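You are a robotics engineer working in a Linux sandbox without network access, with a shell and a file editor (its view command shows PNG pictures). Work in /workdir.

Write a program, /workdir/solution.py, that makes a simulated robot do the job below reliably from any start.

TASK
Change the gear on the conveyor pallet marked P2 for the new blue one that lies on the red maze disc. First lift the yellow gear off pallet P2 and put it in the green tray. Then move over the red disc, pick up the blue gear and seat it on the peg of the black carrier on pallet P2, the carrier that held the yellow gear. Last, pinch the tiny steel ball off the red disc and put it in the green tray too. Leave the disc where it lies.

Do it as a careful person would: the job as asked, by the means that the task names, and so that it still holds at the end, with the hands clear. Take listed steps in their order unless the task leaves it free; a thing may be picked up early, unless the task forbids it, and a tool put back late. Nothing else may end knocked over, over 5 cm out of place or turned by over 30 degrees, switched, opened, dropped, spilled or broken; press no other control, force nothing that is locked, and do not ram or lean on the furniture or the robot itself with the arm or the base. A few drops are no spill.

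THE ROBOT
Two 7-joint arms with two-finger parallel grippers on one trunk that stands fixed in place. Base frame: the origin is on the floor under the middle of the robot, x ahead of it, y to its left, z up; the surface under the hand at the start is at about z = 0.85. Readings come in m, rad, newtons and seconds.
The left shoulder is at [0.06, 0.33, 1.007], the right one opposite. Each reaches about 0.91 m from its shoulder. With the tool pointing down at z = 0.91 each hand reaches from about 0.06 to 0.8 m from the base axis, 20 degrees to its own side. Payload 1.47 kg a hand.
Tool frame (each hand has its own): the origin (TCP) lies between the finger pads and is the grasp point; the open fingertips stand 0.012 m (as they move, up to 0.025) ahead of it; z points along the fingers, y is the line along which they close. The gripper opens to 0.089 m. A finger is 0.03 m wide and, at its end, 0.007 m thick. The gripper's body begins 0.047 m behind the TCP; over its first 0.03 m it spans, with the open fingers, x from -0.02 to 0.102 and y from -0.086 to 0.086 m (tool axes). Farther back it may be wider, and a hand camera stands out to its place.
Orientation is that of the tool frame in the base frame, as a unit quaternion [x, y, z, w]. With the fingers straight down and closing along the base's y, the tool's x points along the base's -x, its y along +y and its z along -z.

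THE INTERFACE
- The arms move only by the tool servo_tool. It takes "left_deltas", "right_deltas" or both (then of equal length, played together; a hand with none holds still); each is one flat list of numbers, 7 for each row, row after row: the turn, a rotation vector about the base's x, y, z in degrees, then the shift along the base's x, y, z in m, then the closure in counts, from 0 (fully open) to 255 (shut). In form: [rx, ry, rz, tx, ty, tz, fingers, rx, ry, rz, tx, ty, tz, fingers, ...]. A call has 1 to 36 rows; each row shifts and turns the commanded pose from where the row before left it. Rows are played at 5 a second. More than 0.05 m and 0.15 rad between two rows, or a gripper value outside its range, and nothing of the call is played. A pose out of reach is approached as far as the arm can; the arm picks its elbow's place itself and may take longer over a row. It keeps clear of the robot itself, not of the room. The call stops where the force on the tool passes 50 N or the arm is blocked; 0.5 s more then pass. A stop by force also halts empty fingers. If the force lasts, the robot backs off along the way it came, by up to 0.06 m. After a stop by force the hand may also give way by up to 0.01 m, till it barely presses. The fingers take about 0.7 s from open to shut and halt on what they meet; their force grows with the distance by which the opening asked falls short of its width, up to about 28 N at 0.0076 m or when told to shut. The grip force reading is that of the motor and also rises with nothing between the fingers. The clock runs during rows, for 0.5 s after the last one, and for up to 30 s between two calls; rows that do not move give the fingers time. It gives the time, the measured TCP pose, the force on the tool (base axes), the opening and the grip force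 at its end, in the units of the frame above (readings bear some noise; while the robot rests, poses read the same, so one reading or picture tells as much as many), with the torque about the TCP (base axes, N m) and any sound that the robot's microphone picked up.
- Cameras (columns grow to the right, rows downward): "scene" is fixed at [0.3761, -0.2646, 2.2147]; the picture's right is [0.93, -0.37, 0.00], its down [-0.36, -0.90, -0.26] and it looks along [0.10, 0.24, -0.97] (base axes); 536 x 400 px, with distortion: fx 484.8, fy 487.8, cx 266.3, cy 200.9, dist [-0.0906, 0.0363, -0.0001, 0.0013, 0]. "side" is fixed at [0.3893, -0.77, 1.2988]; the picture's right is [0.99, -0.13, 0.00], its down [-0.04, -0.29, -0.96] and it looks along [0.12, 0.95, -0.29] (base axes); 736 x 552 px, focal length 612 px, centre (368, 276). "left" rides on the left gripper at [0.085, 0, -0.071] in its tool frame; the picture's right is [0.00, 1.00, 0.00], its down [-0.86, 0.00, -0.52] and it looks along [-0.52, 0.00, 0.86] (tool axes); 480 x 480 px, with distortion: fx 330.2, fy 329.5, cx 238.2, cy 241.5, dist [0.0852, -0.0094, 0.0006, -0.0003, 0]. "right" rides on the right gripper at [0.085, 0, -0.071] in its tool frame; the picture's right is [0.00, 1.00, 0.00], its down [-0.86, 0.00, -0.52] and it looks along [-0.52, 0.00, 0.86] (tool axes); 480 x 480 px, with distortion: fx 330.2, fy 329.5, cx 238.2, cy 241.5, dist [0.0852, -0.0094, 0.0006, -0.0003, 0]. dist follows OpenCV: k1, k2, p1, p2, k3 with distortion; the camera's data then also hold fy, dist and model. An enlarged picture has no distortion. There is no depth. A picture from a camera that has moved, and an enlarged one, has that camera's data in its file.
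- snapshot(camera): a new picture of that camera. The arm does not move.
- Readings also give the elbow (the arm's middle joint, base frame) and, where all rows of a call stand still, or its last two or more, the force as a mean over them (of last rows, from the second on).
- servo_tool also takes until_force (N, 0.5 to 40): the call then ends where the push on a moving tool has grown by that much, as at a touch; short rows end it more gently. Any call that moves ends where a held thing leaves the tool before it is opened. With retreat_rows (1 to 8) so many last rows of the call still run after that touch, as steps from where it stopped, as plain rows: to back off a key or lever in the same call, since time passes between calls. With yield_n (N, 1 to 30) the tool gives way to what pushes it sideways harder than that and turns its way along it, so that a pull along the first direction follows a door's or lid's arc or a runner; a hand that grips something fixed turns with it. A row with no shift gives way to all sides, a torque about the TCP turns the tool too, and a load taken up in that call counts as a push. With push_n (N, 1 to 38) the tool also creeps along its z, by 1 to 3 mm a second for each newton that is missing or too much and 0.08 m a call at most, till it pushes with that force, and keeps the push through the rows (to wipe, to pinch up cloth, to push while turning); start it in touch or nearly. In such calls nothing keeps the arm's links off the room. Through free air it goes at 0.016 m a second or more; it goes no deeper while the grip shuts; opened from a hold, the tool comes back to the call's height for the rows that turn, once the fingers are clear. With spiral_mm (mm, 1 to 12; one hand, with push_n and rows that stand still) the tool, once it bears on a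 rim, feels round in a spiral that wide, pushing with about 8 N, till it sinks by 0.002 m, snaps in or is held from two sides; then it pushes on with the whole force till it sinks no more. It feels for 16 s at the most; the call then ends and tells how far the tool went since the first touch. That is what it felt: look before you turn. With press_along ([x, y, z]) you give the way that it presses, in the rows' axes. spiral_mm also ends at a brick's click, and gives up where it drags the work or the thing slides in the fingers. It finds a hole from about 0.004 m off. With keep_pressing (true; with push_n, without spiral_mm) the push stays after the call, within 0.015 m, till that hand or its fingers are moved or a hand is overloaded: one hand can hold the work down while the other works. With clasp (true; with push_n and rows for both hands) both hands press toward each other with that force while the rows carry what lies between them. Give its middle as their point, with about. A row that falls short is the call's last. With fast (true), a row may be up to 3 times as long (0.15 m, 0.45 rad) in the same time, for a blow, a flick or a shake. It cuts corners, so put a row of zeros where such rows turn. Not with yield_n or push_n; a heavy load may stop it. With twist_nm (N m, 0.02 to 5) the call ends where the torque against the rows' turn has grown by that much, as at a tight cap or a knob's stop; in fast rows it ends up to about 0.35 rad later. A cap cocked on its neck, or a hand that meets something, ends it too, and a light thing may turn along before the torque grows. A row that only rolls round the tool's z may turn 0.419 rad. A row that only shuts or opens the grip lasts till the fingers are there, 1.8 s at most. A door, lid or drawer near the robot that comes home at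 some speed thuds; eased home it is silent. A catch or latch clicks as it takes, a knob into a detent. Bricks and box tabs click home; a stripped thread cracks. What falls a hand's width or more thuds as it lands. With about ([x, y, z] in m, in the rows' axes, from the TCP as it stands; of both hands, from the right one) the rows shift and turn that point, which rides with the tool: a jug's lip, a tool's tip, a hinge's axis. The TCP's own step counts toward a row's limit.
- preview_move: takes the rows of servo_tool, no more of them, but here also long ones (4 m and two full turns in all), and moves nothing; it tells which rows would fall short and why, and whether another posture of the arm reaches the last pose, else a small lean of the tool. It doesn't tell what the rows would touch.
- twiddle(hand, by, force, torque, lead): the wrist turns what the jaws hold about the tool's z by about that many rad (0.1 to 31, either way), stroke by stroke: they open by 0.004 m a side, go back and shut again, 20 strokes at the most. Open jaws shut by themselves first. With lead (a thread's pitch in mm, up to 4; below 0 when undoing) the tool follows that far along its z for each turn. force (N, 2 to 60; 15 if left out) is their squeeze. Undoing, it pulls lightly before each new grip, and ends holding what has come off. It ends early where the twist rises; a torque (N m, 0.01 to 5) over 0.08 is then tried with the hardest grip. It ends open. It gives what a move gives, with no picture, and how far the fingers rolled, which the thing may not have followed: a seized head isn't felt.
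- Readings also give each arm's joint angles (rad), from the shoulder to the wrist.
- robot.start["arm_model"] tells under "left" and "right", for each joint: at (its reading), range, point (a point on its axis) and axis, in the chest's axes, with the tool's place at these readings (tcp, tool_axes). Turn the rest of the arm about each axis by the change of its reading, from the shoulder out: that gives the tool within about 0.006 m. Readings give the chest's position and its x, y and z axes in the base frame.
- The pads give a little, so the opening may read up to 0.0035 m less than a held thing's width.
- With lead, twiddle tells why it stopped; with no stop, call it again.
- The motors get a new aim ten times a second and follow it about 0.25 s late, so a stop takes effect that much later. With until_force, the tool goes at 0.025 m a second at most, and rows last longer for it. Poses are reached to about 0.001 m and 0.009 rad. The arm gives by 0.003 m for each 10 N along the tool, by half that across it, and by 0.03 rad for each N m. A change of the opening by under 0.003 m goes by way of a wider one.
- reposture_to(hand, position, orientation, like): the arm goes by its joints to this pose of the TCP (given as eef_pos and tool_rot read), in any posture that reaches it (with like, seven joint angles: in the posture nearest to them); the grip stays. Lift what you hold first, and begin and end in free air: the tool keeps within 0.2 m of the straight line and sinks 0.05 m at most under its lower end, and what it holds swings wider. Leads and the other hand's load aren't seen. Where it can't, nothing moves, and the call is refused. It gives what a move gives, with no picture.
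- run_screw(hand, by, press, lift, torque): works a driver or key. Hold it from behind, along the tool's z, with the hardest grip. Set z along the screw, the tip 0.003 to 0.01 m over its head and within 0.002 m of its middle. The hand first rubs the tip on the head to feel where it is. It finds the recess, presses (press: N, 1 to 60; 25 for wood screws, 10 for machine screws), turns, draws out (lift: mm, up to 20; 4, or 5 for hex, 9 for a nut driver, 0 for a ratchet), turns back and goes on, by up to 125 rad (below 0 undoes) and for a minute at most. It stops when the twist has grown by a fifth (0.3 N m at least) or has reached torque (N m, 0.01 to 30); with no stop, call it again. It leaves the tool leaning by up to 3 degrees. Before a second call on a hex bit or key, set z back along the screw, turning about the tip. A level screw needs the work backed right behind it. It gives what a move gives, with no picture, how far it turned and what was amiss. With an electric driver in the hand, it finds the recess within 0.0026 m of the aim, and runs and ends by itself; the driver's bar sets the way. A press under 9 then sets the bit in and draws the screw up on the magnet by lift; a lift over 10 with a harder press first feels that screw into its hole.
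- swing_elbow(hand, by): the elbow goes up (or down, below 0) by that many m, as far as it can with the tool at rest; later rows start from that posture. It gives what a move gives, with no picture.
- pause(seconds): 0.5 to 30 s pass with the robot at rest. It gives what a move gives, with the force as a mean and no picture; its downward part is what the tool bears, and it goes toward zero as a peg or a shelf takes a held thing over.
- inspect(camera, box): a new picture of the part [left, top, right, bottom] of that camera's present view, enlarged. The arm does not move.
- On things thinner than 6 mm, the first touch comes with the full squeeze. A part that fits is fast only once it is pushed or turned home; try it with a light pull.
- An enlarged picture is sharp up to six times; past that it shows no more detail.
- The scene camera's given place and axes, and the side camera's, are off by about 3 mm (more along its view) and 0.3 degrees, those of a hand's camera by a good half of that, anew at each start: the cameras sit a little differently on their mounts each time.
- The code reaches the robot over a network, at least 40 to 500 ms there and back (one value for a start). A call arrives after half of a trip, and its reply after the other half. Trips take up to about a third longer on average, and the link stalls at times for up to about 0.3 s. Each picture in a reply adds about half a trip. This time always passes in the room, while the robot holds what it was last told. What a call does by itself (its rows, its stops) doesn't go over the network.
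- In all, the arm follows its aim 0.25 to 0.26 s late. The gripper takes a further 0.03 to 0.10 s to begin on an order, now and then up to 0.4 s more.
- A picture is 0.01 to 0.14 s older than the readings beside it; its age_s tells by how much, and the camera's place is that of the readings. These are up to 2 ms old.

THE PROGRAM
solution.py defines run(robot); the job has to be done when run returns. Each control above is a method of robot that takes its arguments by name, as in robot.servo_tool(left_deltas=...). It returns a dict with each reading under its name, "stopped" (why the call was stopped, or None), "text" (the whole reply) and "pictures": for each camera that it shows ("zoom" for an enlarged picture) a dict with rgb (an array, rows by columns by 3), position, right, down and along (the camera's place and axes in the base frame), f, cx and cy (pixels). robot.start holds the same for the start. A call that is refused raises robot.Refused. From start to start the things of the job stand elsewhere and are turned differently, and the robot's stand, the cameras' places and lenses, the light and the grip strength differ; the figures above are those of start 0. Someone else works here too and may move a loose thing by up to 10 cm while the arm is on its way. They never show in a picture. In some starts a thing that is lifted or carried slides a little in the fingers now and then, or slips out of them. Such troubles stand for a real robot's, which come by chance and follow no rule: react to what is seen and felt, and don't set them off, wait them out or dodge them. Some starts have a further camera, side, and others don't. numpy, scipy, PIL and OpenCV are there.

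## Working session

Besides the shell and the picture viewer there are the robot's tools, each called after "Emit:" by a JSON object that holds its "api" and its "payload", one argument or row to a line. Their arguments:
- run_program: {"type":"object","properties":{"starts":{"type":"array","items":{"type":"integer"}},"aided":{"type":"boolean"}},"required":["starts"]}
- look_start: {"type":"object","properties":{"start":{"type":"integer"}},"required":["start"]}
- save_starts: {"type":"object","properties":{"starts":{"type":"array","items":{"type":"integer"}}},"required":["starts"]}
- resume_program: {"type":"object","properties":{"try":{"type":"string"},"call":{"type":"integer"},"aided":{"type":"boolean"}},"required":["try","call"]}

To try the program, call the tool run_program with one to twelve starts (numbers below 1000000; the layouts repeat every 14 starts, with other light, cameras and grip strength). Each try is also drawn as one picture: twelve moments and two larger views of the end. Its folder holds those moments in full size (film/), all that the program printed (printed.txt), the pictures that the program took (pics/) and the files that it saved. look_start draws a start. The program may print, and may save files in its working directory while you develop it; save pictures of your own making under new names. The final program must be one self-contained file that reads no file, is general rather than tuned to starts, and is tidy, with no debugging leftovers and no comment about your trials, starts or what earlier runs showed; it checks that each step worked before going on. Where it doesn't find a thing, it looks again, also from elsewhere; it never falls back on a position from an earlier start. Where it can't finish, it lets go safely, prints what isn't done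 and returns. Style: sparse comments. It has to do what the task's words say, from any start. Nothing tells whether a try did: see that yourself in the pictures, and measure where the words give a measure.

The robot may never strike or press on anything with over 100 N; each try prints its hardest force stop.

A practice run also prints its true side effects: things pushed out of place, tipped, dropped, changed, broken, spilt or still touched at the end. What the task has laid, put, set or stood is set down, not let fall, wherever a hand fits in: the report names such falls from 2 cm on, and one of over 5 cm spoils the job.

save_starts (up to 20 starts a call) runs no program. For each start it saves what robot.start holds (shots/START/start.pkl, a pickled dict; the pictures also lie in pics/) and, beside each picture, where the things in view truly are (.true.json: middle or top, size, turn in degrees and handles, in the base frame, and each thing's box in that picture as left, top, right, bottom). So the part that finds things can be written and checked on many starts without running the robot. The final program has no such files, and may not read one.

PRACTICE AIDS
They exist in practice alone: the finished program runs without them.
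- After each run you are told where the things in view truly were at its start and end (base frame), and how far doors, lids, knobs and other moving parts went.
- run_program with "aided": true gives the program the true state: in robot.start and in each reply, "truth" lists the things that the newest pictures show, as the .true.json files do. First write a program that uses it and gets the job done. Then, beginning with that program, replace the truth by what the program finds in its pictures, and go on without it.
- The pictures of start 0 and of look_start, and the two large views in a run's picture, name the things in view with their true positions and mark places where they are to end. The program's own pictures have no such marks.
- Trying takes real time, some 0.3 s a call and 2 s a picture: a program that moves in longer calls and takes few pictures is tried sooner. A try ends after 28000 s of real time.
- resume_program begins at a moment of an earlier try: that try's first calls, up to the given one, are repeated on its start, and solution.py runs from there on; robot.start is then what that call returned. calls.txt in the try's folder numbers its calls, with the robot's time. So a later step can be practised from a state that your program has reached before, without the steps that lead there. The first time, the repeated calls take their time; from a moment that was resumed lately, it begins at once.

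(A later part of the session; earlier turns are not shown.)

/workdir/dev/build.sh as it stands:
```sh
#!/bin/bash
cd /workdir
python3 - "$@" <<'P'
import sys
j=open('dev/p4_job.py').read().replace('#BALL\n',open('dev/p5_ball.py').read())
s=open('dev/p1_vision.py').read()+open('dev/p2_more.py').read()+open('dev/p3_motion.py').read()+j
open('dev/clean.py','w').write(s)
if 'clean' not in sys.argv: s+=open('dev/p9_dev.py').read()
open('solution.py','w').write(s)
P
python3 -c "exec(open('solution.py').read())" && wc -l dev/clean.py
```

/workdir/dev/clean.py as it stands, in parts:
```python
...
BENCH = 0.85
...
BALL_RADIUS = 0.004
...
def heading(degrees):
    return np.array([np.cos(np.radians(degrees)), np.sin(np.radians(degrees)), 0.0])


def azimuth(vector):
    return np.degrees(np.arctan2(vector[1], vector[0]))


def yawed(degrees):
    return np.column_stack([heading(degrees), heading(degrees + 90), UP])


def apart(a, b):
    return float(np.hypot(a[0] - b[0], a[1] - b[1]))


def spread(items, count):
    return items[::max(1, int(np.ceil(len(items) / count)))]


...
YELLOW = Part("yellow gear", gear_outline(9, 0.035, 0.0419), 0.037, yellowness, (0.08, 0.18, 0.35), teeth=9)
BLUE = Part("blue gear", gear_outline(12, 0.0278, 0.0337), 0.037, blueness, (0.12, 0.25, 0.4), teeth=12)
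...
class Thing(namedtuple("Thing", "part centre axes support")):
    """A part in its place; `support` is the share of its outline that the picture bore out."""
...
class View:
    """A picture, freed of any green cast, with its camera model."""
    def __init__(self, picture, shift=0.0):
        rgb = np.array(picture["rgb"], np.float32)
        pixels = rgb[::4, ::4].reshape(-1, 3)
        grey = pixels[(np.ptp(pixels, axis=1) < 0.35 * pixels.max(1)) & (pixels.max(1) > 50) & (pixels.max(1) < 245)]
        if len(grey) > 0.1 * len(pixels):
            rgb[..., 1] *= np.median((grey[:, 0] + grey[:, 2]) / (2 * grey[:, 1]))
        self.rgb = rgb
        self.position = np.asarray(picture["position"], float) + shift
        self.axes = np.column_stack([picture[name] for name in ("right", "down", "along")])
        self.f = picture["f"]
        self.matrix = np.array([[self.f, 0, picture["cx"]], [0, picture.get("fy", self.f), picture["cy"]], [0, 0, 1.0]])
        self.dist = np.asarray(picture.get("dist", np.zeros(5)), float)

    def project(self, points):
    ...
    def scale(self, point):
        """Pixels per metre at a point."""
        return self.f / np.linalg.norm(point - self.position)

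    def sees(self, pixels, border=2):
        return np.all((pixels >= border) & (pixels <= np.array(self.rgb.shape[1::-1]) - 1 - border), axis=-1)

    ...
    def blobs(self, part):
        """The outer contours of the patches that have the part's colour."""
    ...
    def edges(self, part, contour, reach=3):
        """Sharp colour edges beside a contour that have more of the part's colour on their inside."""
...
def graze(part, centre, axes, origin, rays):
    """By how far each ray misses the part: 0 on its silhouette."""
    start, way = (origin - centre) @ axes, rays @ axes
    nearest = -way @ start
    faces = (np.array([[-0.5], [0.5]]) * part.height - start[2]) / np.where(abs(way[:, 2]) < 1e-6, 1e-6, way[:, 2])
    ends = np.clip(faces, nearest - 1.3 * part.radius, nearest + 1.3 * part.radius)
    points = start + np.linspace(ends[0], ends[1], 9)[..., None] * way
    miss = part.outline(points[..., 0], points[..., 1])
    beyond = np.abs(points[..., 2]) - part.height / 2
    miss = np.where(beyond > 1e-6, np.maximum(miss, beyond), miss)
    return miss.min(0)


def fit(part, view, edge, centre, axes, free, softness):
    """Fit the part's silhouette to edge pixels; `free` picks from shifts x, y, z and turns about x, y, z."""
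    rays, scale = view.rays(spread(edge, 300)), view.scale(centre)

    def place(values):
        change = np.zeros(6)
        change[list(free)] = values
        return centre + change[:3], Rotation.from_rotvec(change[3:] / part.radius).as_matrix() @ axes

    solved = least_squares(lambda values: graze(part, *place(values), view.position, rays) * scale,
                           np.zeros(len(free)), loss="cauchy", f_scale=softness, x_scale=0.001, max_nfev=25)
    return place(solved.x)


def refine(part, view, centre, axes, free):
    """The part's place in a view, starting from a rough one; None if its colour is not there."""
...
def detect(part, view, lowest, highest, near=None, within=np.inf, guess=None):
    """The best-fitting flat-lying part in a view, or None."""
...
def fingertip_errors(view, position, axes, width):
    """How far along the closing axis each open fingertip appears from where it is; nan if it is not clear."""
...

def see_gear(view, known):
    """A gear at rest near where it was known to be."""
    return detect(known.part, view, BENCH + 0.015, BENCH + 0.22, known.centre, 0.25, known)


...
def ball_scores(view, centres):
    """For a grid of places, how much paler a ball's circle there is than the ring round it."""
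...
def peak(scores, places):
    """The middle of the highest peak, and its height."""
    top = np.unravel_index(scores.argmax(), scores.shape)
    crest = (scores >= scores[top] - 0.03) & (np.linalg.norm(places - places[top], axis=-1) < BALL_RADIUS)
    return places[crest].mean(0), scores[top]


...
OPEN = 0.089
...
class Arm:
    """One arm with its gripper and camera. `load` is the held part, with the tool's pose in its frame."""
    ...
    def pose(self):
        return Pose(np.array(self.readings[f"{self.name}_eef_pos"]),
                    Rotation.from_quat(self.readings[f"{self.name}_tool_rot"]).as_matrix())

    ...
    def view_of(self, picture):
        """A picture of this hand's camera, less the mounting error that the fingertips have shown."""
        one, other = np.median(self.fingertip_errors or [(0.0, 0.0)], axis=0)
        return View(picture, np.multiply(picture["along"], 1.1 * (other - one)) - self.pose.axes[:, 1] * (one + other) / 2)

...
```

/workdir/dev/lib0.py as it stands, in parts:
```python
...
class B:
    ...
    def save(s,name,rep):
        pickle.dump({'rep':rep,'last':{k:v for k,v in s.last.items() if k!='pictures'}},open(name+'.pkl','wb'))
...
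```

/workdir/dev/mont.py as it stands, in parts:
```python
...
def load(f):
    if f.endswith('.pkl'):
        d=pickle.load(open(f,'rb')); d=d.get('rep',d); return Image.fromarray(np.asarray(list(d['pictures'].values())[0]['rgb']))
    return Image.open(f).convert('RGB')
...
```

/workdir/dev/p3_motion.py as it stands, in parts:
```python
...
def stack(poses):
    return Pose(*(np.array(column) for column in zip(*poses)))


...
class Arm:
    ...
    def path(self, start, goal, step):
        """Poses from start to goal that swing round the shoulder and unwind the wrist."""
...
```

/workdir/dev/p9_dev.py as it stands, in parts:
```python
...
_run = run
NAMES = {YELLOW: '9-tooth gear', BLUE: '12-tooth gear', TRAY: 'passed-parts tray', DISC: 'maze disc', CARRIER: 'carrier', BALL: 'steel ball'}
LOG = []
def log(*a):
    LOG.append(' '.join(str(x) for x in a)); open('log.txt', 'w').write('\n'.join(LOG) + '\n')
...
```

```bash
cd /workdir && sed 's/ j \[[^]]*\]//' runs/012_start18/log.txt | grep -v -e '^   #' | grep -A32 'see red disc' | tail -n +1 | awk '/scan/{f=1} f' | head -24 | cut -c1-170; echo; sed 's/ j \[[^]]*\]//' runs/012_start8/log.txt | tail -22 | cut -c1-170; grep -n 'picture' runs/012_start18/log.txt | sed -n 24,42p | tr '\n' ' ' | sed 's/  */ /g'
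```

```text
 scan True [0.399, 0.037, 0.854] err [17.2, 58.9, -24.0] sup 0.26 1.3s
TROUBLE the left hand has no way in
 see red disc True [0.442, -0.06, 0.862] err [1.9, -0.2, 0.0] yaw 112 lean 0.0 sup 0.94 0.0s
 scan True [0.521, 0.009, 0.854] err [139.2, 31.1, -24.0] sup 0.26 1.4s
TROUBLE the left hand has no way in
 see red disc True [0.442, -0.06, 0.862] err [2.0, 0.1, 0.0] yaw 112 lean 0.0 sup 0.94 0.0s
 scan True [0.535, -0.011, 0.854] err [152.6, 11.0, -24.0] sup 0.26 1.2s
TROUBLE the left hand has no way in
 see red disc True [0.442, -0.06, 0.862] err [1.5, -0.2, 0.0] yaw 112 lean 0.0 sup 0.94 0.0s
 scan True [0.523, 0.006, 0.854] err [140.9, 28.1, -24.0] sup 0.26 1.2s
TROUBLE the left hand has no way in
 see red disc True [0.441, -0.06, 0.862] err [1.1, 0.2, 0.0] yaw 112 lean 0.0 sup 0.94 0.0s
 scan True [0.53, -0.004, 0.854] err [148.3, 18.4, -24.0] sup 0.26 1.2s
TROUBLE the left hand has no way in
 see red disc True [0.442, -0.06, 0.862] err [1.9, -0.1, 0.0] yaw 112 lean 0.0 sup 0.94 0.0s
 scan True [0.525, 0.004, 0.854] err [142.6, 26.1, -24.0] sup 0.26 1.5s
TROUBLE the left hand has no way in
 see red disc True [0.442, -0.061, 0.862] err [2.0, -0.5, 0.0] yaw 112 lean 0.0 sup 0.94 0.0s
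 scan True [0.524, 0.004, 0.854] err [142.1, 26.2, -24.0] sup 0.26 1.2s
TROUBLE the left hand has no way in
 see red disc True [0.442, -0.06, 0.862] err [1.8, -0.4, 0.0] yaw 112 lean 0.0 sup 0.94 0.0s
 scan True [0.525, 0.003, 0.854] err [143.5, 25.2, -24.0] sup 0.26 1.2s
TROUBLE the left hand has no way in

   #69 picture 23 snapshot left 
   #70 picture 24 inspect left 
 ball True [0.221, -0.145, 0.878] err [4.0, 1.6, 0.0] sup 0.30 0.0s
   #71 t137.1 l 3r [0.2219, -0.1445, 0.926] az-70 tilt0 err [0.9, 0.9, 1.0] w 0.0214 F [0.0, 0.1, 0.0] {'until_force': 6}
   #72 t138.6 l 4r [0.2213, -0.145, 0.9123] az-70 tilt0 err [0.3, 0.4, -0.7] w 0.0214 F [0.2, 0.0, -0.5] {'until_force': 6}
   #73 t141.2 l 12r [0.222, -0.1453, 0.899] az-70 tilt0 err [1.0, 0.1, 10.0] w 0.0214 F [0.0, 0.4, 0.8] {'until_force': 3} stopped:stopped in row 10 (left hand): the forc
      truth steel ball [0.222, -0.146, 0.878] tilt 63
   #74 t142.4 l 1r [0.2219, -0.1453, 0.899] az-70 tilt0 err [-0.1, 0.0, 0.0] w 0.0081 F [0.0, -0.2, -0.7] 
      truth steel ball [0.222, -0.145, 0.893] tilt 63
   #75 t143.9 l 4r [0.2213, -0.1448, 0.914] az-70 tilt0 err [-0.6, 0.5, 0.0] w 0.0081 F [-0.5, -0.4, -0.2] {'until_force': 20}
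TROUBLE the left hand has no way in
TROUBLE the left hand has no way in
TROUBLE the left hand has no way in
TROUBLE the left hand has no way in
TROUBLE the left hand has no way in
TROUBLE the left hand has no way in
TROUBLE the left hand has no way in
TROUBLE the left hand has no way in
      truth steel ball [0.411, 0.418, 1.113] tilt 63
   #76 t152.1 l 36r [0.4112, 0.4175, 1.1342] az14 tilt0 err [-0.7, -0.3, -0.9] w 0.0081 F [-0.1, 0.3, -0.2] 
      truth steel ball [0.201, 0.58, 1.185] tilt 63
   #77 t156.4 l 18r [0.2004, 0.5797, 1.2065] az59 tilt0 err [1.1, -0.0, 0.4] w 0.0081 F [-0.1, 0.6, 0.2] 
136: #85 picture 24 snapshot right 137: #86 picture 25 inspect right 139: #88 picture 26 snapshot right 140: #89 picture 27 inspect right 142: #91 picture 28 snapshot right 143: #92 picture 29 inspect right 145: #94 picture 30 snapshot right 146: #95 picture 31 inspect right 148: #97 picture 32 snapshot right 149: #98 picture 33 inspect right 157: #104 picture 34 snapshot left 160: #106 picture 35 snapshot left 161: #107 picture 36 inspect left 163: #109 picture 37 snapshot left 164: #110 picture 38 inspect left 166: #112 picture 39 snapshot left 167: #113 picture 40 inspect left 169: #115 picture 41 snapshot left 170: #116 picture 42 inspect left 
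```

```bash
cd /workdir && cat dev/mont.py; python3 dev/mont.py /tmp/m.png 3 0.8 runs/012_start18/p{23,25,27,29,31,33}.pkl; sed 's/ j \[[^]]*\]//' runs/012_start18/log.txt | sed -n 128,152p | grep -v picture | cut -c1-150
```

```text
import sys,pickle
from PIL import Image
import numpy as np
def load(f):
    if f.endswith('.pkl'):
        d=pickle.load(open(f,'rb')); d=d.get('rep',d); return Image.fromarray(np.asarray(list(d['pictures'].values())[0]['rgb']))
    return Image.open(f).convert('RGB')
out,n,sc=sys.argv[1],int(sys.argv[2]),float(sys.argv[3])
ims=[load(f) for f in sys.argv[4:]]
ims=[i.resize((int(i.size[0]*sc),int(i.size[1]*sc)),Image.LANCZOS) for i in ims]
w=max(i.size[0] for i in ims);h=max(i.size[1] for i in ims)
M=Image.new('RGB',(w*n,h*((len(ims)+n-1)//n)))
for k,i in enumerate(ims): M.paste(i,((k%n)*w,(k//n)*h))
M.save(out)
 see blue gear True [0.733, -0.144, 1.027] err [1.5, 1.0, 0.7] yaw 170 lean 0.0 sup 0.97 0.1s
   #79 t178.5 r 10r [0.4021, -0.0859, 1.0886] az36 tilt28 err [0.8, 1.2, -0.9] w 0.0888 F [0.1, 0.7, -0.1] 
 see red disc True [0.44, -0.057, 0.862] err [0.2, 2.5, 0.0] yaw 112 lean 0.0 sup 0.94 0.0s
   #81 t180.6 r 3r [0.4051, -0.0839, 1.0122] az36 tilt27 err [0.2, -1.1, 0.1] w 0.0888 F [-0.8, 0.2, 0.6] 
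   #84 t185.0 r 11r [0.4428, -0.0597, 1.0203] az-35 tilt8 err [-0.6, -0.1, 1.5] w 0.0888 F [0.5, -0.3, 0.5] 
   #87 t189.4 r 11r [0.4528, -0.0495, 1.017] az36 tilt4 err [1.3, -0.2, -1.2] w 0.0888 F [-0.4, -0.1, -0.2] 
   #90 t193.8 r 11r [0.4382, -0.0532, 1.0189] az106 tilt8 err [-1.0, 0.6, 0.1] w 0.0888 F [0.3, -0.2, 0.4] 
   #93 t197.1 r 6r [0.4314, -0.0833, 1.0172] az71 tilt20 err [-0.1, -1.0, 0.8] w 0.0888 F [-0.4, -0.6, -0.2] 
   #96 t201.5 r 11r [0.3752, -0.0573, 1.0033] az1 tilt36 err [-0.4, 0.9, -0.3] w 0.0888 F [0.0, -0.6, -0.3] 
 scan True [0.399, 0.037, 0.854] err [17.2, 58.9, -24.0] sup 0.26 1.3s
   #99 t207.9 r 21r [0.1995, -0.5796, 1.2097] az-60 tilt0 err [-0.5, 0.4, 2.7] w 0.0888 F [0.6, -0.3, 0.3] 
   #100 t209.6 l 1r [0.2018, 0.5825, 1.2051] az60 tilt0 err [-0.1, -0.1, 0.0] w 0.0216 F [-1.2, 0.1, 0.0] 
```

View /tmp/m.png

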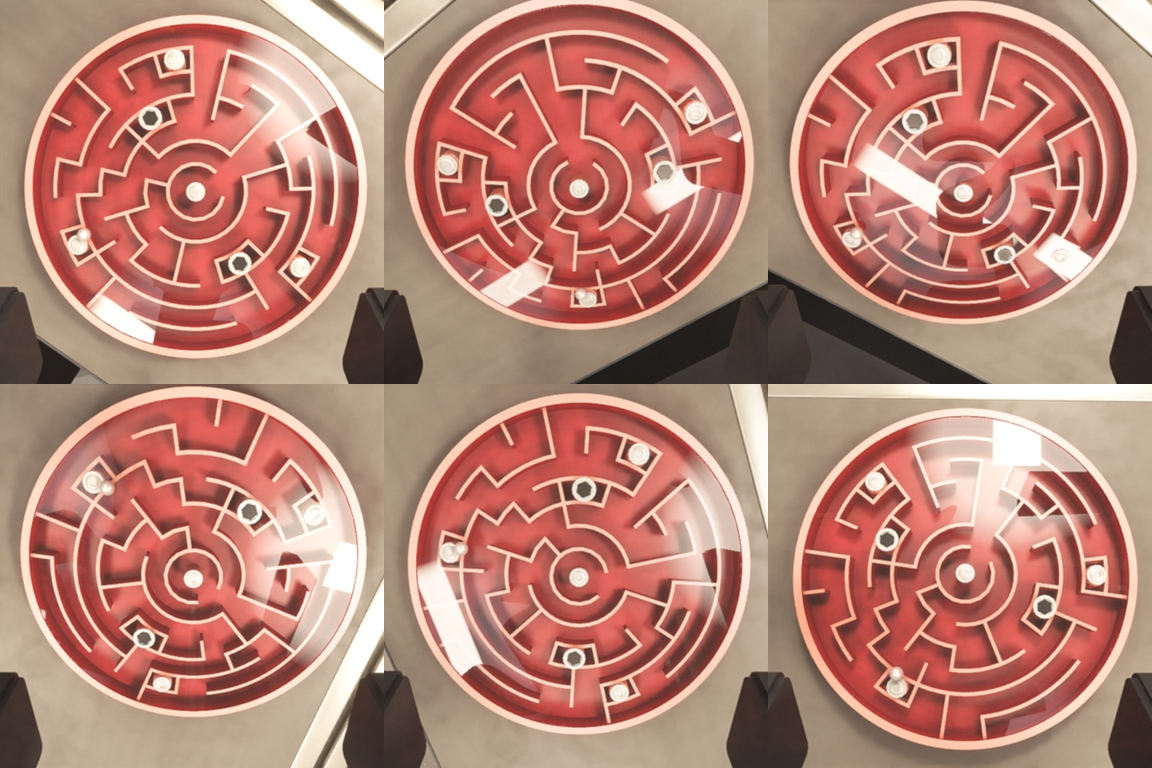

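```bash
cd /workdir && cat > dev/ball_data.py <<'P'
import pickle,glob,re,sys,numpy as np
exec(open('/workdir/dev/clean.py').read())
def load_run(d):
    """list of (view, truth ball, zoom factor, file) for enlarged pictures with the ball on the disc"""
    out=[]; errs={'left':[], 'right':[]}
    for f in sorted(glob.glob(d+'/p*.pkl'),key=lambda f:int(re.findall(r'p(\d+)',f.split('/')[-1])[0])):
        p=pickle.load(open(f,'rb')); k,pic=list(p['rep']['pictures'].items())[0]; l=p['last']
        if k in('scene','side'): continue
        h=k if k!='zoom' else min(errs,key=lambda h:np.linalg.norm(np.subtract(l[h+'_eef_pos'],pic['position'])))
        a=Arm(None,h,l,None); a.fingertip_errors=errs[h]
        if k!='zoom':
            if a.width>OPEN-.002:
                e=fingertip_errors(View(pic),*a.pose,a.width)
                if np.isfinite(e).all(): errs[h].append(e)
        elif 'steel ball' in p['T']:
            out.append((a.view_of(pic),np.array(p['T']['steel ball']['centre']),pic['f']/330,f,np.array(p['T']['maze disc']['centre']) if 'maze disc' in p['T'] else None))
    return out
if __name__=='__main__':
    D={}
    for d in sorted(glob.glob('/workdir/runs/0*')):
        r=load_run(d)
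        if r: D[d.split('/')[-1]]=r; print(d.split('/')[-1],' '.join(f'{z:.1f}' + ('' if b[2]>.87 else 't') for v,b,z,f,_ in r[:16]))
P
python3 dev/ball_data.py
```

```text
008_start0 1.7 1.7 1.7 1.7 5.1 4.2 3.7t
008_start8 1.7 1.7 1.7 1.7 5.1 4.2
009_start1 1.7 1.7 1.7 1.7 5.1 4.2 3.7t
009_start3 1.7 1.7 1.7 1.7 5.1 4.2 3.7t
009_start5 1.7 1.7 1.7 1.7 5.1 4.2 3.7t
010_start10 1.7 1.7 1.7 1.7 5.1 4.2 3.7t
010_start2 1.7 1.7 1.7 1.7 5.0 4.3 3.7t
010_start6 1.7 1.7 1.7 1.7 5.2 4.3 3.7t
010_start9 1.7 1.7 1.7 1.7 5.1 4.3 3.6t
011_start11 1.6 1.5 1.6 5.1 3.5t
011_start12 1.5 1.5 1.5 5.1 3.6t
011_start7 1.6 1.6 1.6 5.1 3.5t
012_start13 1.5 1.5 1.5 5.0 3.5t
012_start14 1.5 1.5 1.5 1.5 1.5 1.5 5.1 3.6t
012_start15 1.6 1.5 1.5 5.1 3.6t
012_start16 1.6 1.6 1.6 5.1 3.7t
012_start17 1.6 1.6 1.6 5.2 3.6t
012_start18 1.6 1.6 1.6 1.6 1.6 1.6 1.6 1.5 1.6 1.6 1.6 1.6 1.6 1.5 1.6 1.6
012_start19 1.6 1.6 1.6 5.2 3.6t
012_start21 1.6 1.6 1.6 5.2 3.6t
012_start22 1.6 1.5 1.6 5.2 3.6t
012_start8 1.5 1.5 1.5 5.1
```

```bash
cd /workdir && cat > /tmp/crops.py <<'P'
import sys; sys.path.insert(0,'/workdir/dev')
from ball_data import *
from PIL import Image
tiles=[]
def crop(v,c,r=0.012,n=120):
    p=v.project(c); s=v.scale(c)*r*2/n
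    M=np.array([[s,0,p[0]-s*n/2],[0,s,p[1]-s*n/2]])
    return cv2.warpAffine(v.rgb,M,(n,n),flags=cv2.INTER_CUBIC|cv2.WARP_INVERSE_MAP).clip(0,255).astype(np.uint8)
for d in sorted(glob.glob('/workdir/runs/0*')):
    r=load_run(d)
    if not r: continue
    if d.endswith('18'): t18=[crop(v,b) for v,b,z,f,_ in r[:10]]; continue
    z5=[x for x in r if x[2]>4.8][:1]
    tiles+= [crop(r[0][0],r[0][1])]+[crop(v,b) for v,b,z,f,_ in z5]
tiles=t18+tiles
while len(tiles)%10: tiles.append(tiles[0]*0)
Image.fromarray(np.vstack([np.hstack(tiles[i:i+10]) for i in range(0,len(tiles),10)])).save('/tmp/m.png')
P
python3 /tmp/crops.py
```

```text
(no output)
```

View /tmp/m.png

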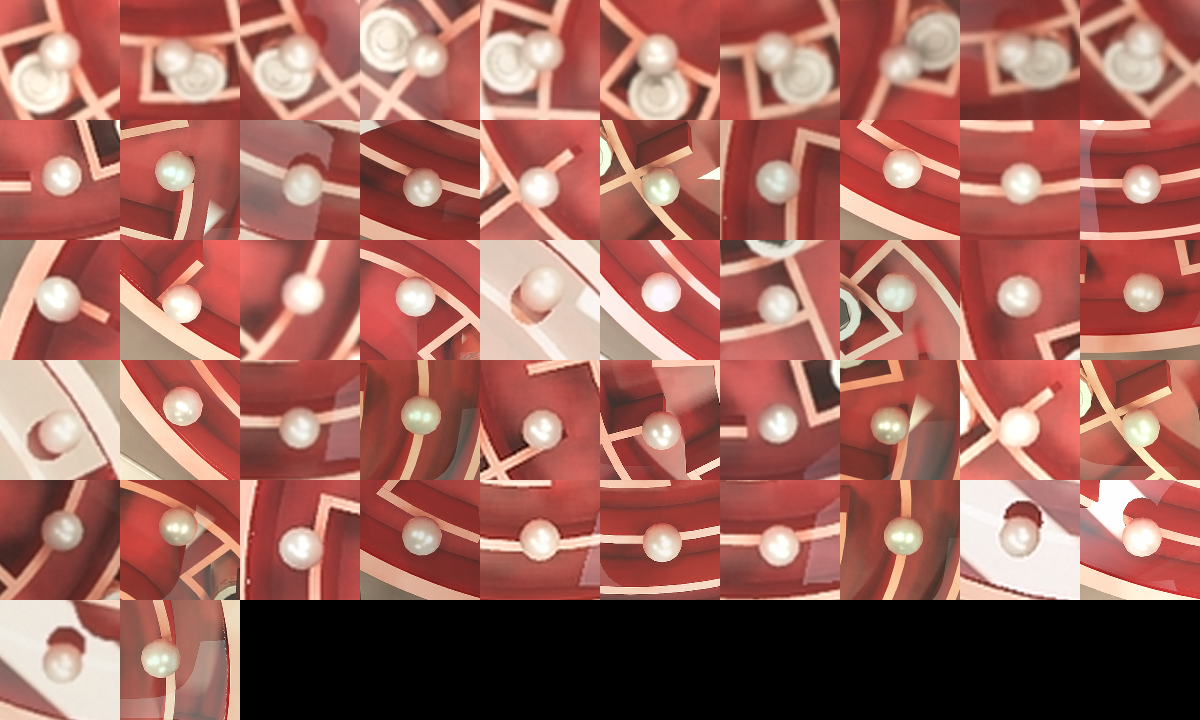

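```bash
cd /workdir && cat > /tmp/tb2.py <<'P'
import sys; sys.path.insert(0,'/workdir/dev')
from ball_data import *
def rings(view,centres):
    pixels = view.project(centres)
    size = BALL_RADIUS * view.f / ((centres - view.position) @ view.axes[:, 2:])
    def ring(img,share):
        return np.array([cv2.remap(img, (pixels + share * size * heading(turn)[:2]).astype(np.float32), None,
                                   cv2.INTER_LINEAR, borderMode=cv2.BORDER_REPLICATE) for turn in range(0, 360, 15)])
    return ring,size.mean(),view.sees(pixels,6)
def roundness(view,centres,eps=0.15,blur=0.08):
    ring,size,ok=rings(view,centres)
    img=np.log(cv2.GaussianBlur(view.rgb,(0,0),max(0.7,blur*size))+20)
    g=(np.gradient(img,axis=1)+1j*np.gradient(img,axis=0))*size
    t=(g**2).mean(2); t=t/((abs(g)**2).mean(2)+eps**2)
    t=np.dstack([t.real,t.imag]).astype(np.float32)
    a=np.radians(np.arange(0,360,15))[:,None,None]*2
    def al(s):
        r=ring(t,s); return (r[...,0]*np.cos(a)+r[...,1]*np.sin(a)).mean(0)
    return al(0.97)*ok, al(1.35)*ok
def grid(c,r,st):
    x,y=np.mgrid[-r:r:st,-r:r:st]
    return np.stack([c[0]+x,c[1]+y,np.full_like(x,.878)],-1),np.hypot(x,y)<r
D={}
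for d in sorted(glob.glob('/workdir/runs/0*')):
    r=[x for x in load_run(d) if x[2]<2 and x[1][2]>.87]
    if r:
        if len(r)>6:
            for k in range(0,18,6): D[d.split('/')[-1]+'_%d'%k]=r[k:k+6]
        else: D[d.split('/')[-1]]=r
if __name__=='__main__':
  for name,r in D.items():
    b=r[0][1]; disc=r[0][4]; P,ok=grid(disc,.102,.0007); near=np.linalg.norm(P-b,axis=-1)
    S={'old':[], 'rnd':[], 'mix':[]}
    for v,*_ in r:
        o=ball_scores(v,P); a,a2=roundness(v,P)
        S['old'].append(o); S['rnd'].append(a-np.maximum(a2,0)*.7); S['mix'].append(o+a-np.maximum(a2,0)*.7)
    line=name[4:].ljust(11)
    for k,s in S.items():
        s=np.array([cv2.dilate(x.astype(np.float32),np.ones((4,4))) for x in s])*ok
        for m in (np.sort(s,0)[-2:].mean(0), s.mean(0)):
            line+=f' {m[near<.004].max():.2f}/{m[near>.01].max():.2f}'
        line+=' |'
    print(line)
P
python3 /tmp/tb2.py
```

```text
start0      0.63/0.24 0.46/0.22 | 0.93/0.45 0.86/0.35 | 1.55/0.55 1.27/0.51 |
start8      0.67/0.24 0.62/0.20 | 0.86/0.48 0.78/0.44 | 1.52/0.50 1.40/0.48 |
start1      0.57/0.23 0.45/0.22 | 0.74/0.44 0.67/0.41 | 1.24/0.54 1.08/0.49 |
start3      0.69/0.24 0.57/0.23 | 0.85/0.45 0.76/0.42 | 1.51/0.53 1.29/0.51 |
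start5      0.69/0.23 0.61/0.21 | 0.80/0.56 0.76/0.47 | 1.49/0.51 1.36/0.47 |
start10     0.61/0.25 0.40/0.22 | 0.85/0.41 0.60/0.37 | 1.43/0.55 0.96/0.53 |
start2      0.68/0.22 0.63/0.19 | 0.84/0.47 0.81/0.38 | 1.50/0.51 1.43/0.44 |
start6      0.66/0.23 0.35/0.20 | 0.90/0.45 0.64/0.32 | 1.53/0.52 0.96/0.44 |
start9      0.50/0.22 0.42/0.21 | 0.74/0.49 0.70/0.43 | 1.16/0.51 1.08/0.49 |
start11     0.69/0.25 0.68/0.24 | 0.96/0.43 0.95/0.38 | 1.63/0.56 1.60/0.51 |
start12     0.69/0.26 0.49/0.24 | 0.74/0.44 0.62/0.40 | 1.43/0.54 1.08/0.51 |
start7      0.66/0.28 0.64/0.26 | 0.81/0.43 0.77/0.41 | 1.39/0.59 1.38/0.58 |
start13     0.67/0.30 0.59/0.28 | 0.85/0.42 0.81/0.36 | 1.46/0.59 1.37/0.58 |
start14     0.59/0.30 0.52/0.27 | 0.89/0.48 0.81/0.43 | 1.45/0.61 1.30/0.54 |
start15     0.58/0.24 0.55/0.23 | 0.71/0.49 0.67/0.47 | 1.26/0.48 1.21/0.47 |
start16     0.60/0.28 0.54/0.27 | 0.84/0.41 0.75/0.36 | 1.40/0.60 1.27/0.56 |
start17     0.69/0.27 0.58/0.26 | 0.85/0.44 0.82/0.40 | 1.48/0.56 1.38/0.55 |
start18_0   0.35/0.29 0.29/0.23 | 0.68/0.49 0.59/0.43 | 1.01/0.59 0.84/0.50 |
start18_6   0.37/0.27 0.28/0.21 | 0.58/0.50 0.48/0.36 | 0.91/0.52 0.74/0.44 |
start18_12  0.37/0.28 0.29/0.21 | 0.59/0.51 0.49/0.34 | 0.94/0.57 0.76/0.45 |
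start19     0.70/0.28 0.68/0.27 | 0.75/0.44 0.74/0.38 | 1.41/0.56 1.41/0.54 |
start21     0.67/0.29 0.64/0.26 | 0.80/0.38 0.77/0.35 | 1.41/0.59 1.41/0.58 |
start22     0.68/0.24 0.45/0.22 | 0.84/0.44 0.79/0.40 | 1.50/0.50 1.20/0.48 |
start8      0.66/0.24 0.46/0.23 | 0.85/0.48 0.80/0.44 | 1.51/0.52 1.21/0.50 |
```

```bash
cd /workdir && cat > /tmp/tb3.py <<'P'
import sys; sys.path.insert(0,'/tmp')
src=open('/tmp/tb2.py').read().split('D={}')[0]; exec(src)
for d in sorted(glob.glob('/workdir/runs/0*')):
    line=d.split('/')[-1][4:].ljust(8)
    for v,b,z,f,disc in load_run(d):
        if z<2 or 4<z<4.8: continue
        P,ok=grid(b,.02 if z>4 else .03,.0004); P[...,2]=b[2]; near=np.linalg.norm(P-b,axis=-1)
        o=ball_scores(v,P); a,a2=roundness(v,P); m=(o+a-np.maximum(a2,0)*.7)*ok
        c,s=peak(m*(near<.007),P)
        line+=f' | {"disc" if b[2]>.87 else "tray"} old {(o*ok)[near<.006].max():.2f}/{(o*ok)[near>.009].max():.2f} mix {s:.2f}/{m[near>.009].max():.2f} err {np.round((c-b)[:2]*1e3,1)}'
    if len(line)>9: print(line)
P
python3 /tmp/tb3.py
```

```text
start0   | disc old 0.65/0.36 mix 1.40/0.55 err [ 2.2 -0.6] | tray old 0.38/0.09 mix 1.00/0.19 err [ 2.6 -1.2]
start8   | disc old 0.70/0.28 mix 1.54/0.34 err [-0.9 -1.9]
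start1   | disc old 0.52/0.56 mix 1.12/0.84 err [-2.  -1.6] | tray old 0.55/0.11 mix 1.18/0.22 err [-1.2 -0.2]
start3   | disc old 0.70/0.25 mix 1.55/0.46 err [ 1.8 -1.2] | tray old 0.08/0.05 mix 0.50/0.25 err [ 0.8 -2. ]
start5   | disc old 0.70/0.39 mix 1.50/0.69 err [-0.8 -0.8] | tray old 0.36/0.06 mix 0.94/0.17 err [-0.4 -1. ]
start10  | disc old 0.47/0.06 mix 1.18/0.33 err [-0.8  0. ] | tray old 0.46/0.08 mix 0.92/0.31 err [-1.6 -2. ]
start2   | disc old 0.69/0.21 mix 1.58/0.50 err [1.2 0.2] | tray old 0.42/0.13 mix 1.00/0.26 err [ 1.2 -0.6]
start6   | disc old 0.70/0.06 mix 1.58/0.22 err [-1.1 -1. ] | tray old 0.38/0.05 mix 1.07/0.20 err [-0.8  0.4]
start9   | disc old 0.49/0.38 mix 1.40/0.57 err [ 1.2 -1.4] | tray old 0.19/0.09 mix 0.70/0.27 err [-0.6  1.3]
start11  | disc old 0.70/0.17 mix 1.67/0.40 err [ 0.7 -1.3] | tray old 0.38/0.03 mix 1.06/0.19 err [ 1.2 -0.4]
start12  | disc old 0.70/0.18 mix 1.44/0.38 err [-3.  -1.7] | tray old 0.23/0.12 mix 0.88/0.26 err [ 0.3 -0.3]
start7   | disc old 0.70/0.22 mix 1.51/0.39 err [ 0.5 -0.9] | tray old 0.34/0.08 mix 0.96/0.20 err [-0.2  0. ]
start13  | disc old 0.58/0.40 mix 1.32/0.67 err [-1.8 -2.4] | tray old 0.39/0.02 mix 0.98/0.15 err [-0.6 -1.2]
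start14  | disc old 0.54/0.35 mix 1.27/0.46 err [0.8 2.6] | tray old 0.52/0.03 mix 1.20/0.23 err [-0.8  0. ]
start15  | disc old 0.62/0.33 mix 1.24/0.53 err [-2. -2.] | tray old 0.31/0.02 mix 0.81/0.15 err [-1.  -0.8]
start16  | disc old 0.60/0.27 mix 1.24/0.65 err [ 2.2 -2.2] | tray old 0.45/0.03 mix 1.05/0.27 err [ 2.5 -0.9]
start17  | disc old 0.66/0.24 mix 1.48/0.46 err [ 0.4 -0.6] | tray old 0.48/0.05 mix 1.12/0.25 err [-0.8 -0.4]
start19  | disc old 0.70/0.25 mix 1.52/0.47 err [-0.6 -1.2] | tray old 0.43/0.02 mix 0.98/0.16 err [-0.4  0. ]
start21  | disc old 0.69/0.16 mix 1.51/0.42 err [ 0. -1.] | tray old 0.34/0.06 mix 0.97/0.22 err [1.2 0.4]
start22  | disc old 0.64/0.43 mix 1.46/0.75 err [0.4 0. ] | tray old 0.52/0.08 mix 1.07/0.22 err [0.2 0.4]
start8   | disc old 0.57/0.17 mix 1.39/0.43 err [4.2 1.2]
```

```bash
cd /workdir && for s in 4 20; do sed 's/ j \[[^]]*\]//' runs/012_start$s/log.txt | awk '/TROUBLE/{f=1} f' | grep -e picture -e see | head -14 | cut -c1-130; done; python3 dev/mont.py /tmp/m.png 4 0.6 runs/012_start4/p{09,10,11,12}.pkl runs/012_start20/p{06,07,08,09}.pkl
```

```text
   #39 picture 10 snapshot left 
 see yellow gear False 0.3s
   #41 picture 11 snapshot scene 
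 see yellow gear True [0.363, 0.334, 0.878] err [4.9, 9.8, -13.5] yaw -157 lean 0.0 sup 0.34 0.8s
   #44 picture 12 snapshot right 
 see yellow gear False 0.6s
   #46 picture 13 snapshot right 
 see yellow gear False 0.0s
   #48 picture 14 snapshot right 
 see yellow gear True [0.358, 0.33, 0.878] err [-0.2, 5.9, -13.5] yaw 176 lean 0.0 sup 0.22 1.2s
   #50 picture 15 snapshot right 
 see yellow gear False 0.5s
TROUBLE the yellow gear is not to be seen
   #52 picture 16 snapshot right 
   #21 picture 6 snapshot right 
 see yellow gear False 1.0s
   #23 picture 7 snapshot scene 
 see yellow gear True [0.451, 0.073, 0.878] err [-6.0, 9.0, -3.5] yaw 125 lean 0.0 sup 0.62 1.0s
   #25 picture 8 snapshot left 
 see yellow gear False 0.6s
   #27 picture 9 snapshot left 
 see yellow gear True [0.458, 0.064, 0.878] err [0.6, -0.3, -3.5] yaw 123 lean 0.0 sup 0.58 0.9s
   #29 picture 10 snapshot left 
 see yellow gear False 0.7s
TROUBLE the yellow gear is not to be seen
   #31 picture 11 snapshot left 
 see yellow gear False 0.5s
   #33 picture 12 snapshot scene 
```

View /tmp/m.png

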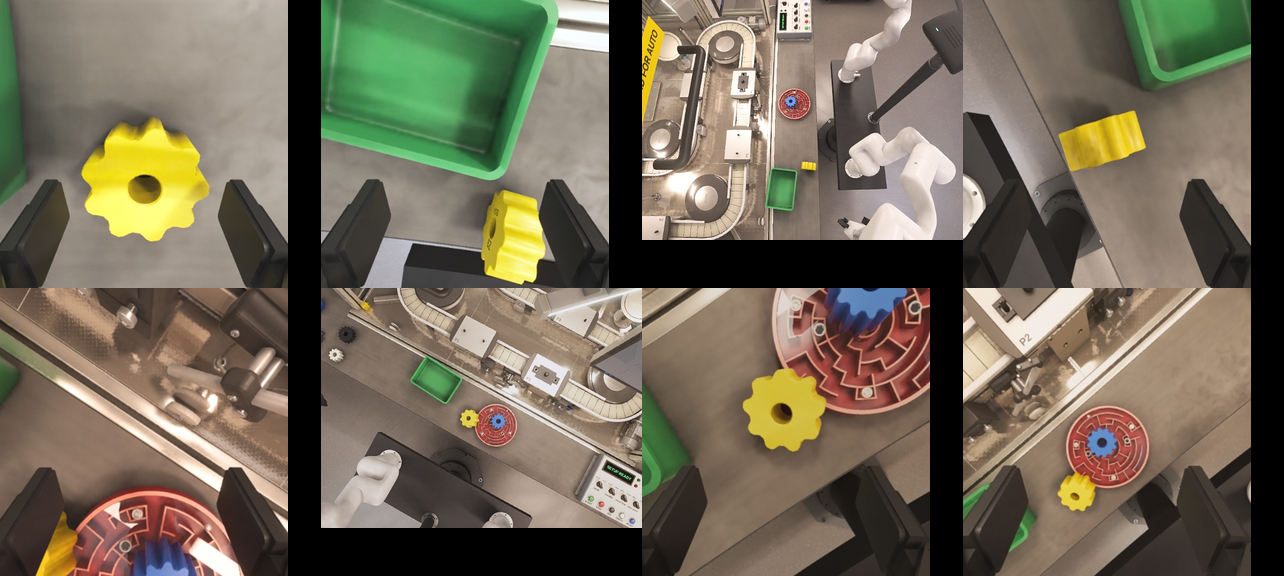

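```bash
cd /workdir && cp -r dev dev_v012 && cat > /tmp/sub.py <<'P'
def sub(path, old, new, n=1):
    s=open(path).read(); assert s.count(old)==n, (path, old[:60], s.count(old))
    open(path,'w').write(s.replace(old,new))
v='/workdir/dev/p1_vision.py'; w='/workdir/dev/p2_more.py'; m='/workdir/dev/p3_motion.py'; j='/workdir/dev/p4_job.py'; b='/workdir/dev/p5_ball.py'; h='/workdir/dev/p9_dev.py'
P
python3 - <<'P'
exec(open('/tmp/sub.py').read())
sub(v,'''`free` picks from shifts x, y, z and turns about x, y, z."""''','''`free` picks from shifts x, y, z and turns about its own axes."""''')
sub(v,'''Rotation.from_rotvec(change[3:] / part.radius).as_matrix() @ axes''','''axes @ Rotation.from_rotvec(change[3:] / part.radius).as_matrix()''')
sub(w,'''def see_gear(view, known):
    """A gear at rest near where it was known to be."""
    return detect(known.part, view, BENCH + 0.015, BENCH + 0.22, known.centre, 0.25, known)
''','''def tumbled_places(part, view, near):
    """The likeliest poses of a gear that may lie any way up."""
    turns = np.array([[turn, lean, phase * 90 / part.teeth] for lean in range(10, 91, 10) for phase in range(4)
                      for turn in np.arange(0, 360, 12 / np.sin(np.radians(lean)))])
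    turns = Rotation.from_euler("ZYZ", turns, degrees=True).as_matrix()
    places = []
    for contour in view.blobs(part):
        middle = view.rays([cv2.minEnclosingCircle(contour.astype(np.float32))[0]])[0]
        size = np.arccos(np.clip(view.rays(contour) @ middle, -1, 1)).max()
        centre = view.position + middle * 1.06 * part.radius / np.sin(size)
        edge = view.edges(part, contour)
        if len(edge) < 30 or centre[2] < BENCH - 0.04 or apart(centre, near) > 0.25:
            continue
        rays = view.rays(spread(edge, 80))

        def misfit(place):
            return np.minimum(abs(graze(part, *place, view.position, rays)), 0.003).mean()

        starts = sorted(((centre, axes) for axes in turns), key=misfit)[:8]
        fitted = [fit(part, view, spread(edge, 80), *start, range(6), 1.5) for start in starts]
        places += [(misfit(place), place) for place in fitted]
    return [place for _, place in sorted(places, key=lambda entry: entry[0])[:4]]


def see_gear(view, known):
    """A gear at rest near where it was known to be; after a fall it may lean or stand on its teeth."""
    part = known.part
    flat = detect(part, view, BENCH + 0.015, BENCH + 0.22, known.centre, 0.25, known)
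    if flat and flat.support > 0.8:
        return flat
    places = [(known.centre, known.axes)] + tumbled_places(part, view, known.centre)
    gears = [refine(part, view, *place, range(6)) for place in places]
    gears = [gear for gear in gears if gear and gear.lean > 5 and gear.support > (flat.support + 0.08 if flat else 0)]
    if not gears:
        return flat
    gear = max(gears, key=lambda gear: gear.support)
    return gear if gear.axes[2, 2] > 0 else gear._replace(axes=gear.axes * [1, -1, -1])
''')
P
dev/build.sh && cat > dev/t_gear.py <<'P'
import pickle,glob,re,sys,time,numpy as np
exec(open('/workdir/dev/clean.py').read())
def frames(d):
    errs={'left':[], 'right':[]}
    for f in sorted(glob.glob(d+'/p*.pkl'),key=lambda f:int(re.findall(r'p(\d+)',f.split('/')[-1])[0])):
        p=pickle.load(open(f,'rb')); k,pic=list(p['rep']['pictures'].items())[0]; l=p['last']
        if k not in errs: continue
        a=Arm(None,k,l,None); a.fingertip_errors=errs[k]
        if a.width>OPEN-.002:
            e=fingertip_errors(View(pic),*a.pose,a.width)
            if np.isfinite(e).all(): errs[k].append(e)
        yield f,a,a.view_of(pic),p['T']
if __name__=='__main__':
  mode=sys.argv[1]
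  for d in sys.argv[2:]:
    n=0
    for f,a,v,T in frames(d):
        for part,name in ((YELLOW,'9-tooth gear'),(BLUE,'12-tooth gear')):
            t=T.get(name)
            if not t or a.width<.087: continue
            c=np.array(t['centre']); tilted=3<t['tilt']<177
            if (mode=='tilted')!=tilted or np.linalg.norm(c-v.position)>.3 or not v.sees(v.project(c),40): continue
            t0=time.time(); g=see_gear(v,Thing(part,c+[.01,-.01,0],yawed(0),0))
            if tilted or g is None or g.lean>0 or g.support<.8:
                print(f[-22:],part.name[0],'tilt',t['tilt'],'yaw',t['yaw'],'->',g and f'err {np.round((g.centre-c)*1e3,1)} lean {g.lean:.0f} dir {azimuth(g.axes[:,2]):.0f} sup {g.support:.2f}',f'{time.time()-t0:.1f}s'); n+=1
        if n>=7: break
P
python3 dev/t_gear.py tilted runs/012_start4 runs/012_start20; python3 dev/t_gear.py flat runs/012_start{13,14,15,17,21,22}
```

```text
1205 dev/clean.py
uns/012_start4/p10.pkl y tilt 90 yaw -8.0 -> err [ 0.7 -5.1  2.2] lean 58 dir -72 sup 0.29 4.4s
uns/012_start4/p12.pkl y tilt 90 yaw -8.0 -> err [0.8 0.3 0.4] lean 90 dir 82 sup 0.58 4.4s
uns/012_start4/p15.pkl y tilt 90 yaw -8.0 -> err [0.9 0.2 0.1] lean 90 dir 82 sup 0.55 4.2s
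uns/012_start4/p16.pkl y tilt 90 yaw -8.0 -> err [0.9 0.4 0.4] lean 90 dir 82 sup 0.59 4.1s
uns/012_start4/p18.pkl y tilt 90 yaw -8.0 -> err [0.8 0.2 0.4] lean 90 dir 82 sup 0.54 4.7s
uns/012_start4/p21.pkl y tilt 90 yaw -8.0 -> err [0.9 0.2 0.4] lean 90 dir 82 sup 0.54 5.0s
uns/012_start4/p22.pkl y tilt 90 yaw -8.0 -> err [0.7 0.3 0.2] lean 90 dir 82 sup 0.56 4.0s
ns/012_start20/p08.pkl y tilt 22 yaw 43.0 -> err [ 0.5 -0.4 -0.5] lean 21 dir 106 sup 0.99 3.5s
ns/012_start20/p10.pkl y tilt 22 yaw 43.0 -> err [ 0.4 -0.6  1.7] lean 21 dir 105 sup 0.99 3.9s
ns/012_start20/p11.pkl y tilt 22 yaw 43.0 -> err [ 0.1 -1.   1.5] lean 21 dir 105 sup 1.00 3.4s
ns/012_start20/p13.pkl y tilt 22 yaw 43.0 -> err [ 0.2 -0.6  1.7] lean 21 dir 105 sup 0.99 4.2s
ns/012_start20/p15.pkl y tilt 22 yaw 43.0 -> err [ 0.2 -0.8  1.5] lean 21 dir 105 sup 0.99 3.4s
ns/012_start20/p16.pkl y tilt 22 yaw 43.0 -> err [ 0.4 -1.   1.6] lean 21 dir 105 sup 0.99 3.9s
ns/012_start20/p18.pkl y tilt 22 yaw 43.0 -> err [ 0.1 -0.9  1.4] lean 21 dir 105 sup 0.99 3.7s
ns/012_start13/p05.pkl y tilt 0 yaw -73.0 -> err [-1.8 -0.1 -0.2] lean 0 dir 0 sup 0.91 0.3s
ns/012_start13/p08.pkl y tilt 0 yaw -70.0 -> err [-1.6 -1.  -2.2] lean 0 dir 0 sup 0.99 0.2s
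ns/012_start13/p10.pkl b tilt 0 yaw -90.0 -> err [-1.  -1.   0.1] lean 0 dir 0 sup 0.76 3.8s
ns/012_start13/p11.pkl b tilt 0 yaw -90.0 -> err [-1.  -0.9  0.2] lean 0 dir 0 sup 0.72 3.8s
ns/012_start13/p14.pkl b tilt 0 yaw -90.0 -> err [-1.6 -1.  -1.5] lean 0 dir 0 sup 0.94 0.2s
ns/012_start14/p02.pkl y tilt 0 yaw -73.0 -> err [-1.4  1.2 -0.2] lean 0 dir 0 sup 0.96 0.2s
ns/012_start14/p03.pkl y tilt 0 yaw -73.0 -> err [-1.2  1.2  0.1] lean 0 dir 0 sup 0.92 0.3s
ns/012_start14/p05.pkl y tilt 0 yaw -73.0 -> err [-0.7  1.1 -0.1] lean 0 dir 0 sup 0.92 0.3s
ns/012_start14/p08.pkl y tilt 0 yaw -40.0 -> err [-0.8  0.6 -0.5] lean 0 dir 0 sup 1.00 0.2s
ns/012_start14/p10.pkl b tilt 0 yaw -90.0 -> err [-0.  -0.1  0.4] lean 0 dir 0 sup 0.76 4.3s
ns/012_start14/p31.pkl y tilt 0 yaw -40.0 -> err [-0.5  0.6 -0.2] lean 0 dir 0 sup 0.82 0.4s
ns/012_start15/p03.pkl y tilt 0 yaw -73.0 -> err [-1.6  1.  -0.2] lean 0 dir 0 sup 0.94 0.2s
ns/012_start15/p08.pkl y tilt 0 yaw -30.0 -> err [-2.2 -0.8 -1. ] lean 0 dir 0 sup 1.00 0.2s
ns/012_start15/p09.pkl b tilt 0 yaw -90.0 -> err [-1.1 -0.3 -0.3] lean 0 dir 0 sup 0.91 0.2s
ns/012_start15/p10.pkl b tilt 0 yaw -90.0 -> err [-0.9 -0.3  0.4] lean 0 dir 0 sup 0.84 0.6s
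ns/012_start15/p11.pkl b tilt 0 yaw -90.0 -> err [-0.7 -0.2  0.2] lean 0 dir 0 sup 0.88 0.2s
ns/012_start15/p14.pkl b tilt 0 yaw -80.0 -> err [-0.8  0.  -1.1] lean 0 dir 0 sup 0.94 0.2s
ns/012_start15/p25.pkl y tilt 0 yaw -30.0 -> err [-1.8 -0.8 -0.6] lean 0 dir 0 sup 0.84 0.3s
ns/012_start17/p02.pkl y tilt 0 yaw -73.0 -> err [-1.4  0.4  0.8] lean 0 dir 0 sup 0.89 0.2s
ns/012_start17/p03.pkl y tilt 0 yaw -73.0 -> err [-1.3  0.4  0.8] lean 0 dir 0 sup 0.89 0.2s
ns/012_start17/p04.pkl y tilt 0 yaw -73.0 -> err [-1.1  0.1  0.2] lean 0 dir 0 sup 0.96 0.3s
ns/012_start17/p05.pkl y tilt 0 yaw -73.0 -> err [-1.5 -0.   0.1] lean 0 dir 0 sup 0.96 0.3s
ns/012_start17/p06.pkl y tilt 0 yaw -61.0 -> err [-1.4 -0.2  0. ] lean 0 dir 0 sup 0.98 0.2s
ns/012_start17/p07.pkl y tilt 0 yaw -61.0 -> err [0.8 0.4 1.2] lean 0 dir 0 sup 0.87 0.4s
ns/012_start17/p08.pkl y tilt 0 yaw -61.0 -> err [0.5 0.6 1.2] lean 0 dir 0 sup 0.84 0.2s
ns/012_start21/p02.pkl y tilt 0 yaw -73.0 -> err [-1.6  0.8  0.2] lean 0 dir 0 sup 0.87 0.2s
ns/012_start21/p04.pkl y tilt 0 yaw -73.0 -> err [-1.6  0.6  0.2] lean 0 dir 0 sup 0.95 0.3s
ns/012_start21/p05.pkl y tilt 0 yaw -73.0 -> err [-1.5  0.4 -0.2] lean 0 dir 0 sup 0.98 0.3s
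ns/012_start21/p10.pkl y tilt 0 yaw -60.0 -> err [0.8 0.7 0.8] lean 0 dir 0 sup 0.93 0.3s
ns/012_start21/p11.pkl y tilt 0 yaw -57.0 -> err [ 1.1 -0.1  1.6] lean 0 dir 0 sup 1.00 0.3s
ns/012_start21/p12.pkl y tilt 0 yaw -57.0 -> err [ 0.9 -0.5  0.8] lean 0 dir 0 sup 0.96 0.3s
ns/012_start21/p13.pkl y tilt 0 yaw -57.0 -> err [ 0.7 -0.4  0.5] lean 0 dir 0 sup 0.95 0.3s
ns/012_start22/p02.pkl y tilt 0 yaw -73.0 -> err [0.1 1.  0.5] lean 0 dir 0 sup 0.88 0.2s
ns/012_start22/p03.pkl y tilt 0 yaw -73.0 -> err [0.1 1.2 0.3] lean 0 dir 0 sup 0.93 0.2s
ns/012_start22/p04.pkl y tilt 0 yaw -73.0 -> err [0.2 2.1 0.5] lean 0 dir 0 sup 0.78 4.0s
ns/012_start22/p10.pkl b tilt 0 yaw -90.0 -> err [1.1 1.3 1.7] lean 0 dir 0 sup 0.74 4.4s
ns/012_start22/p11.pkl b tilt 0 yaw -90.0 -> err [1.2 1.5 1.5] lean 0 dir 0 sup 0.71 4.4s
ns/012_start22/p25.pkl y tilt 0 yaw -59.0 -> err [-0.7  1.2  0.6] lean 0 dir 0 sup 0.94 0.3s
```

```bash
cd /workdir && python3 - <<'P'
exec(open('/tmp/sub.py').read())
sub(v,'''    points = start + np.linspace(ends[0], ends[1], 9)[..., None] * way
''','''    samples = 9 if abs(start[2]) > 0.6 * np.linalg.norm(start) else 27
    points = start + np.linspace(ends[0], ends[1], samples)[..., None] * way
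''')
sub(w,'''    places = []
    for contour in view.blobs(part):
        middle''','''    places, tried = [], []
    for contour in view.blobs(part):
        middle''')
sub(w,'''        if len(edge) < 30 or centre[2] < BENCH - 0.04 or apart(centre, near) > 0.25:
            continue
        rays = view.rays(spread(edge, 80))
''','''        if len(edge) < 30 or centre[2] < BENCH - 0.04 or apart(centre, near) > 0.25:
            continue
        if any(np.linalg.norm(centre - other) < 0.01 for other in tried):
            continue
        tried.append(centre)
        rays = view.rays(spread(edge, 80))
''')
sub(w,'flat.support > 0.8:','flat.support > 0.68:')
P
dev/build.sh && sed -i 's/g.lean>0 or g.support<.8/g.lean>1 or g.support<.7/' dev/t_gear.py && python3 dev/t_gear.py tilted runs/012_start4 runs/012_start20 | awk 'NR<5||(NR>7&&NR<10)'; python3 dev/t_gear.py flat runs/012_start{13,14,15,16,17,18,19,21,22}
```

```text
1209 dev/clean.py
uns/012_start4/p10.pkl y tilt 90 yaw -8.0 -> err [22.4 -3.3 37.7] lean 0 dir 0 sup 0.17 3.2s
uns/012_start4/p12.pkl y tilt 90 yaw -8.0 -> err [0.5 0.3 0.4] lean 90 dir 82 sup 0.60 3.6s
uns/012_start4/p15.pkl y tilt 90 yaw -8.0 -> err [-0.2  0.2  0.1] lean 90 dir 82 sup 0.52 4.2s
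uns/012_start4/p16.pkl y tilt 90 yaw -8.0 -> err [-0.2  0.4  0.3] lean 90 dir 82 sup 0.54 4.5s
ns/012_start20/p08.pkl y tilt 22 yaw 43.0 -> err [ 0.5 -0.4 -0.5] lean 21 dir 106 sup 0.99 3.2s
ns/012_start20/p10.pkl y tilt 22 yaw 43.0 -> err [ 0.4 -0.6  1.7] lean 21 dir 105 sup 0.99 3.4s
```

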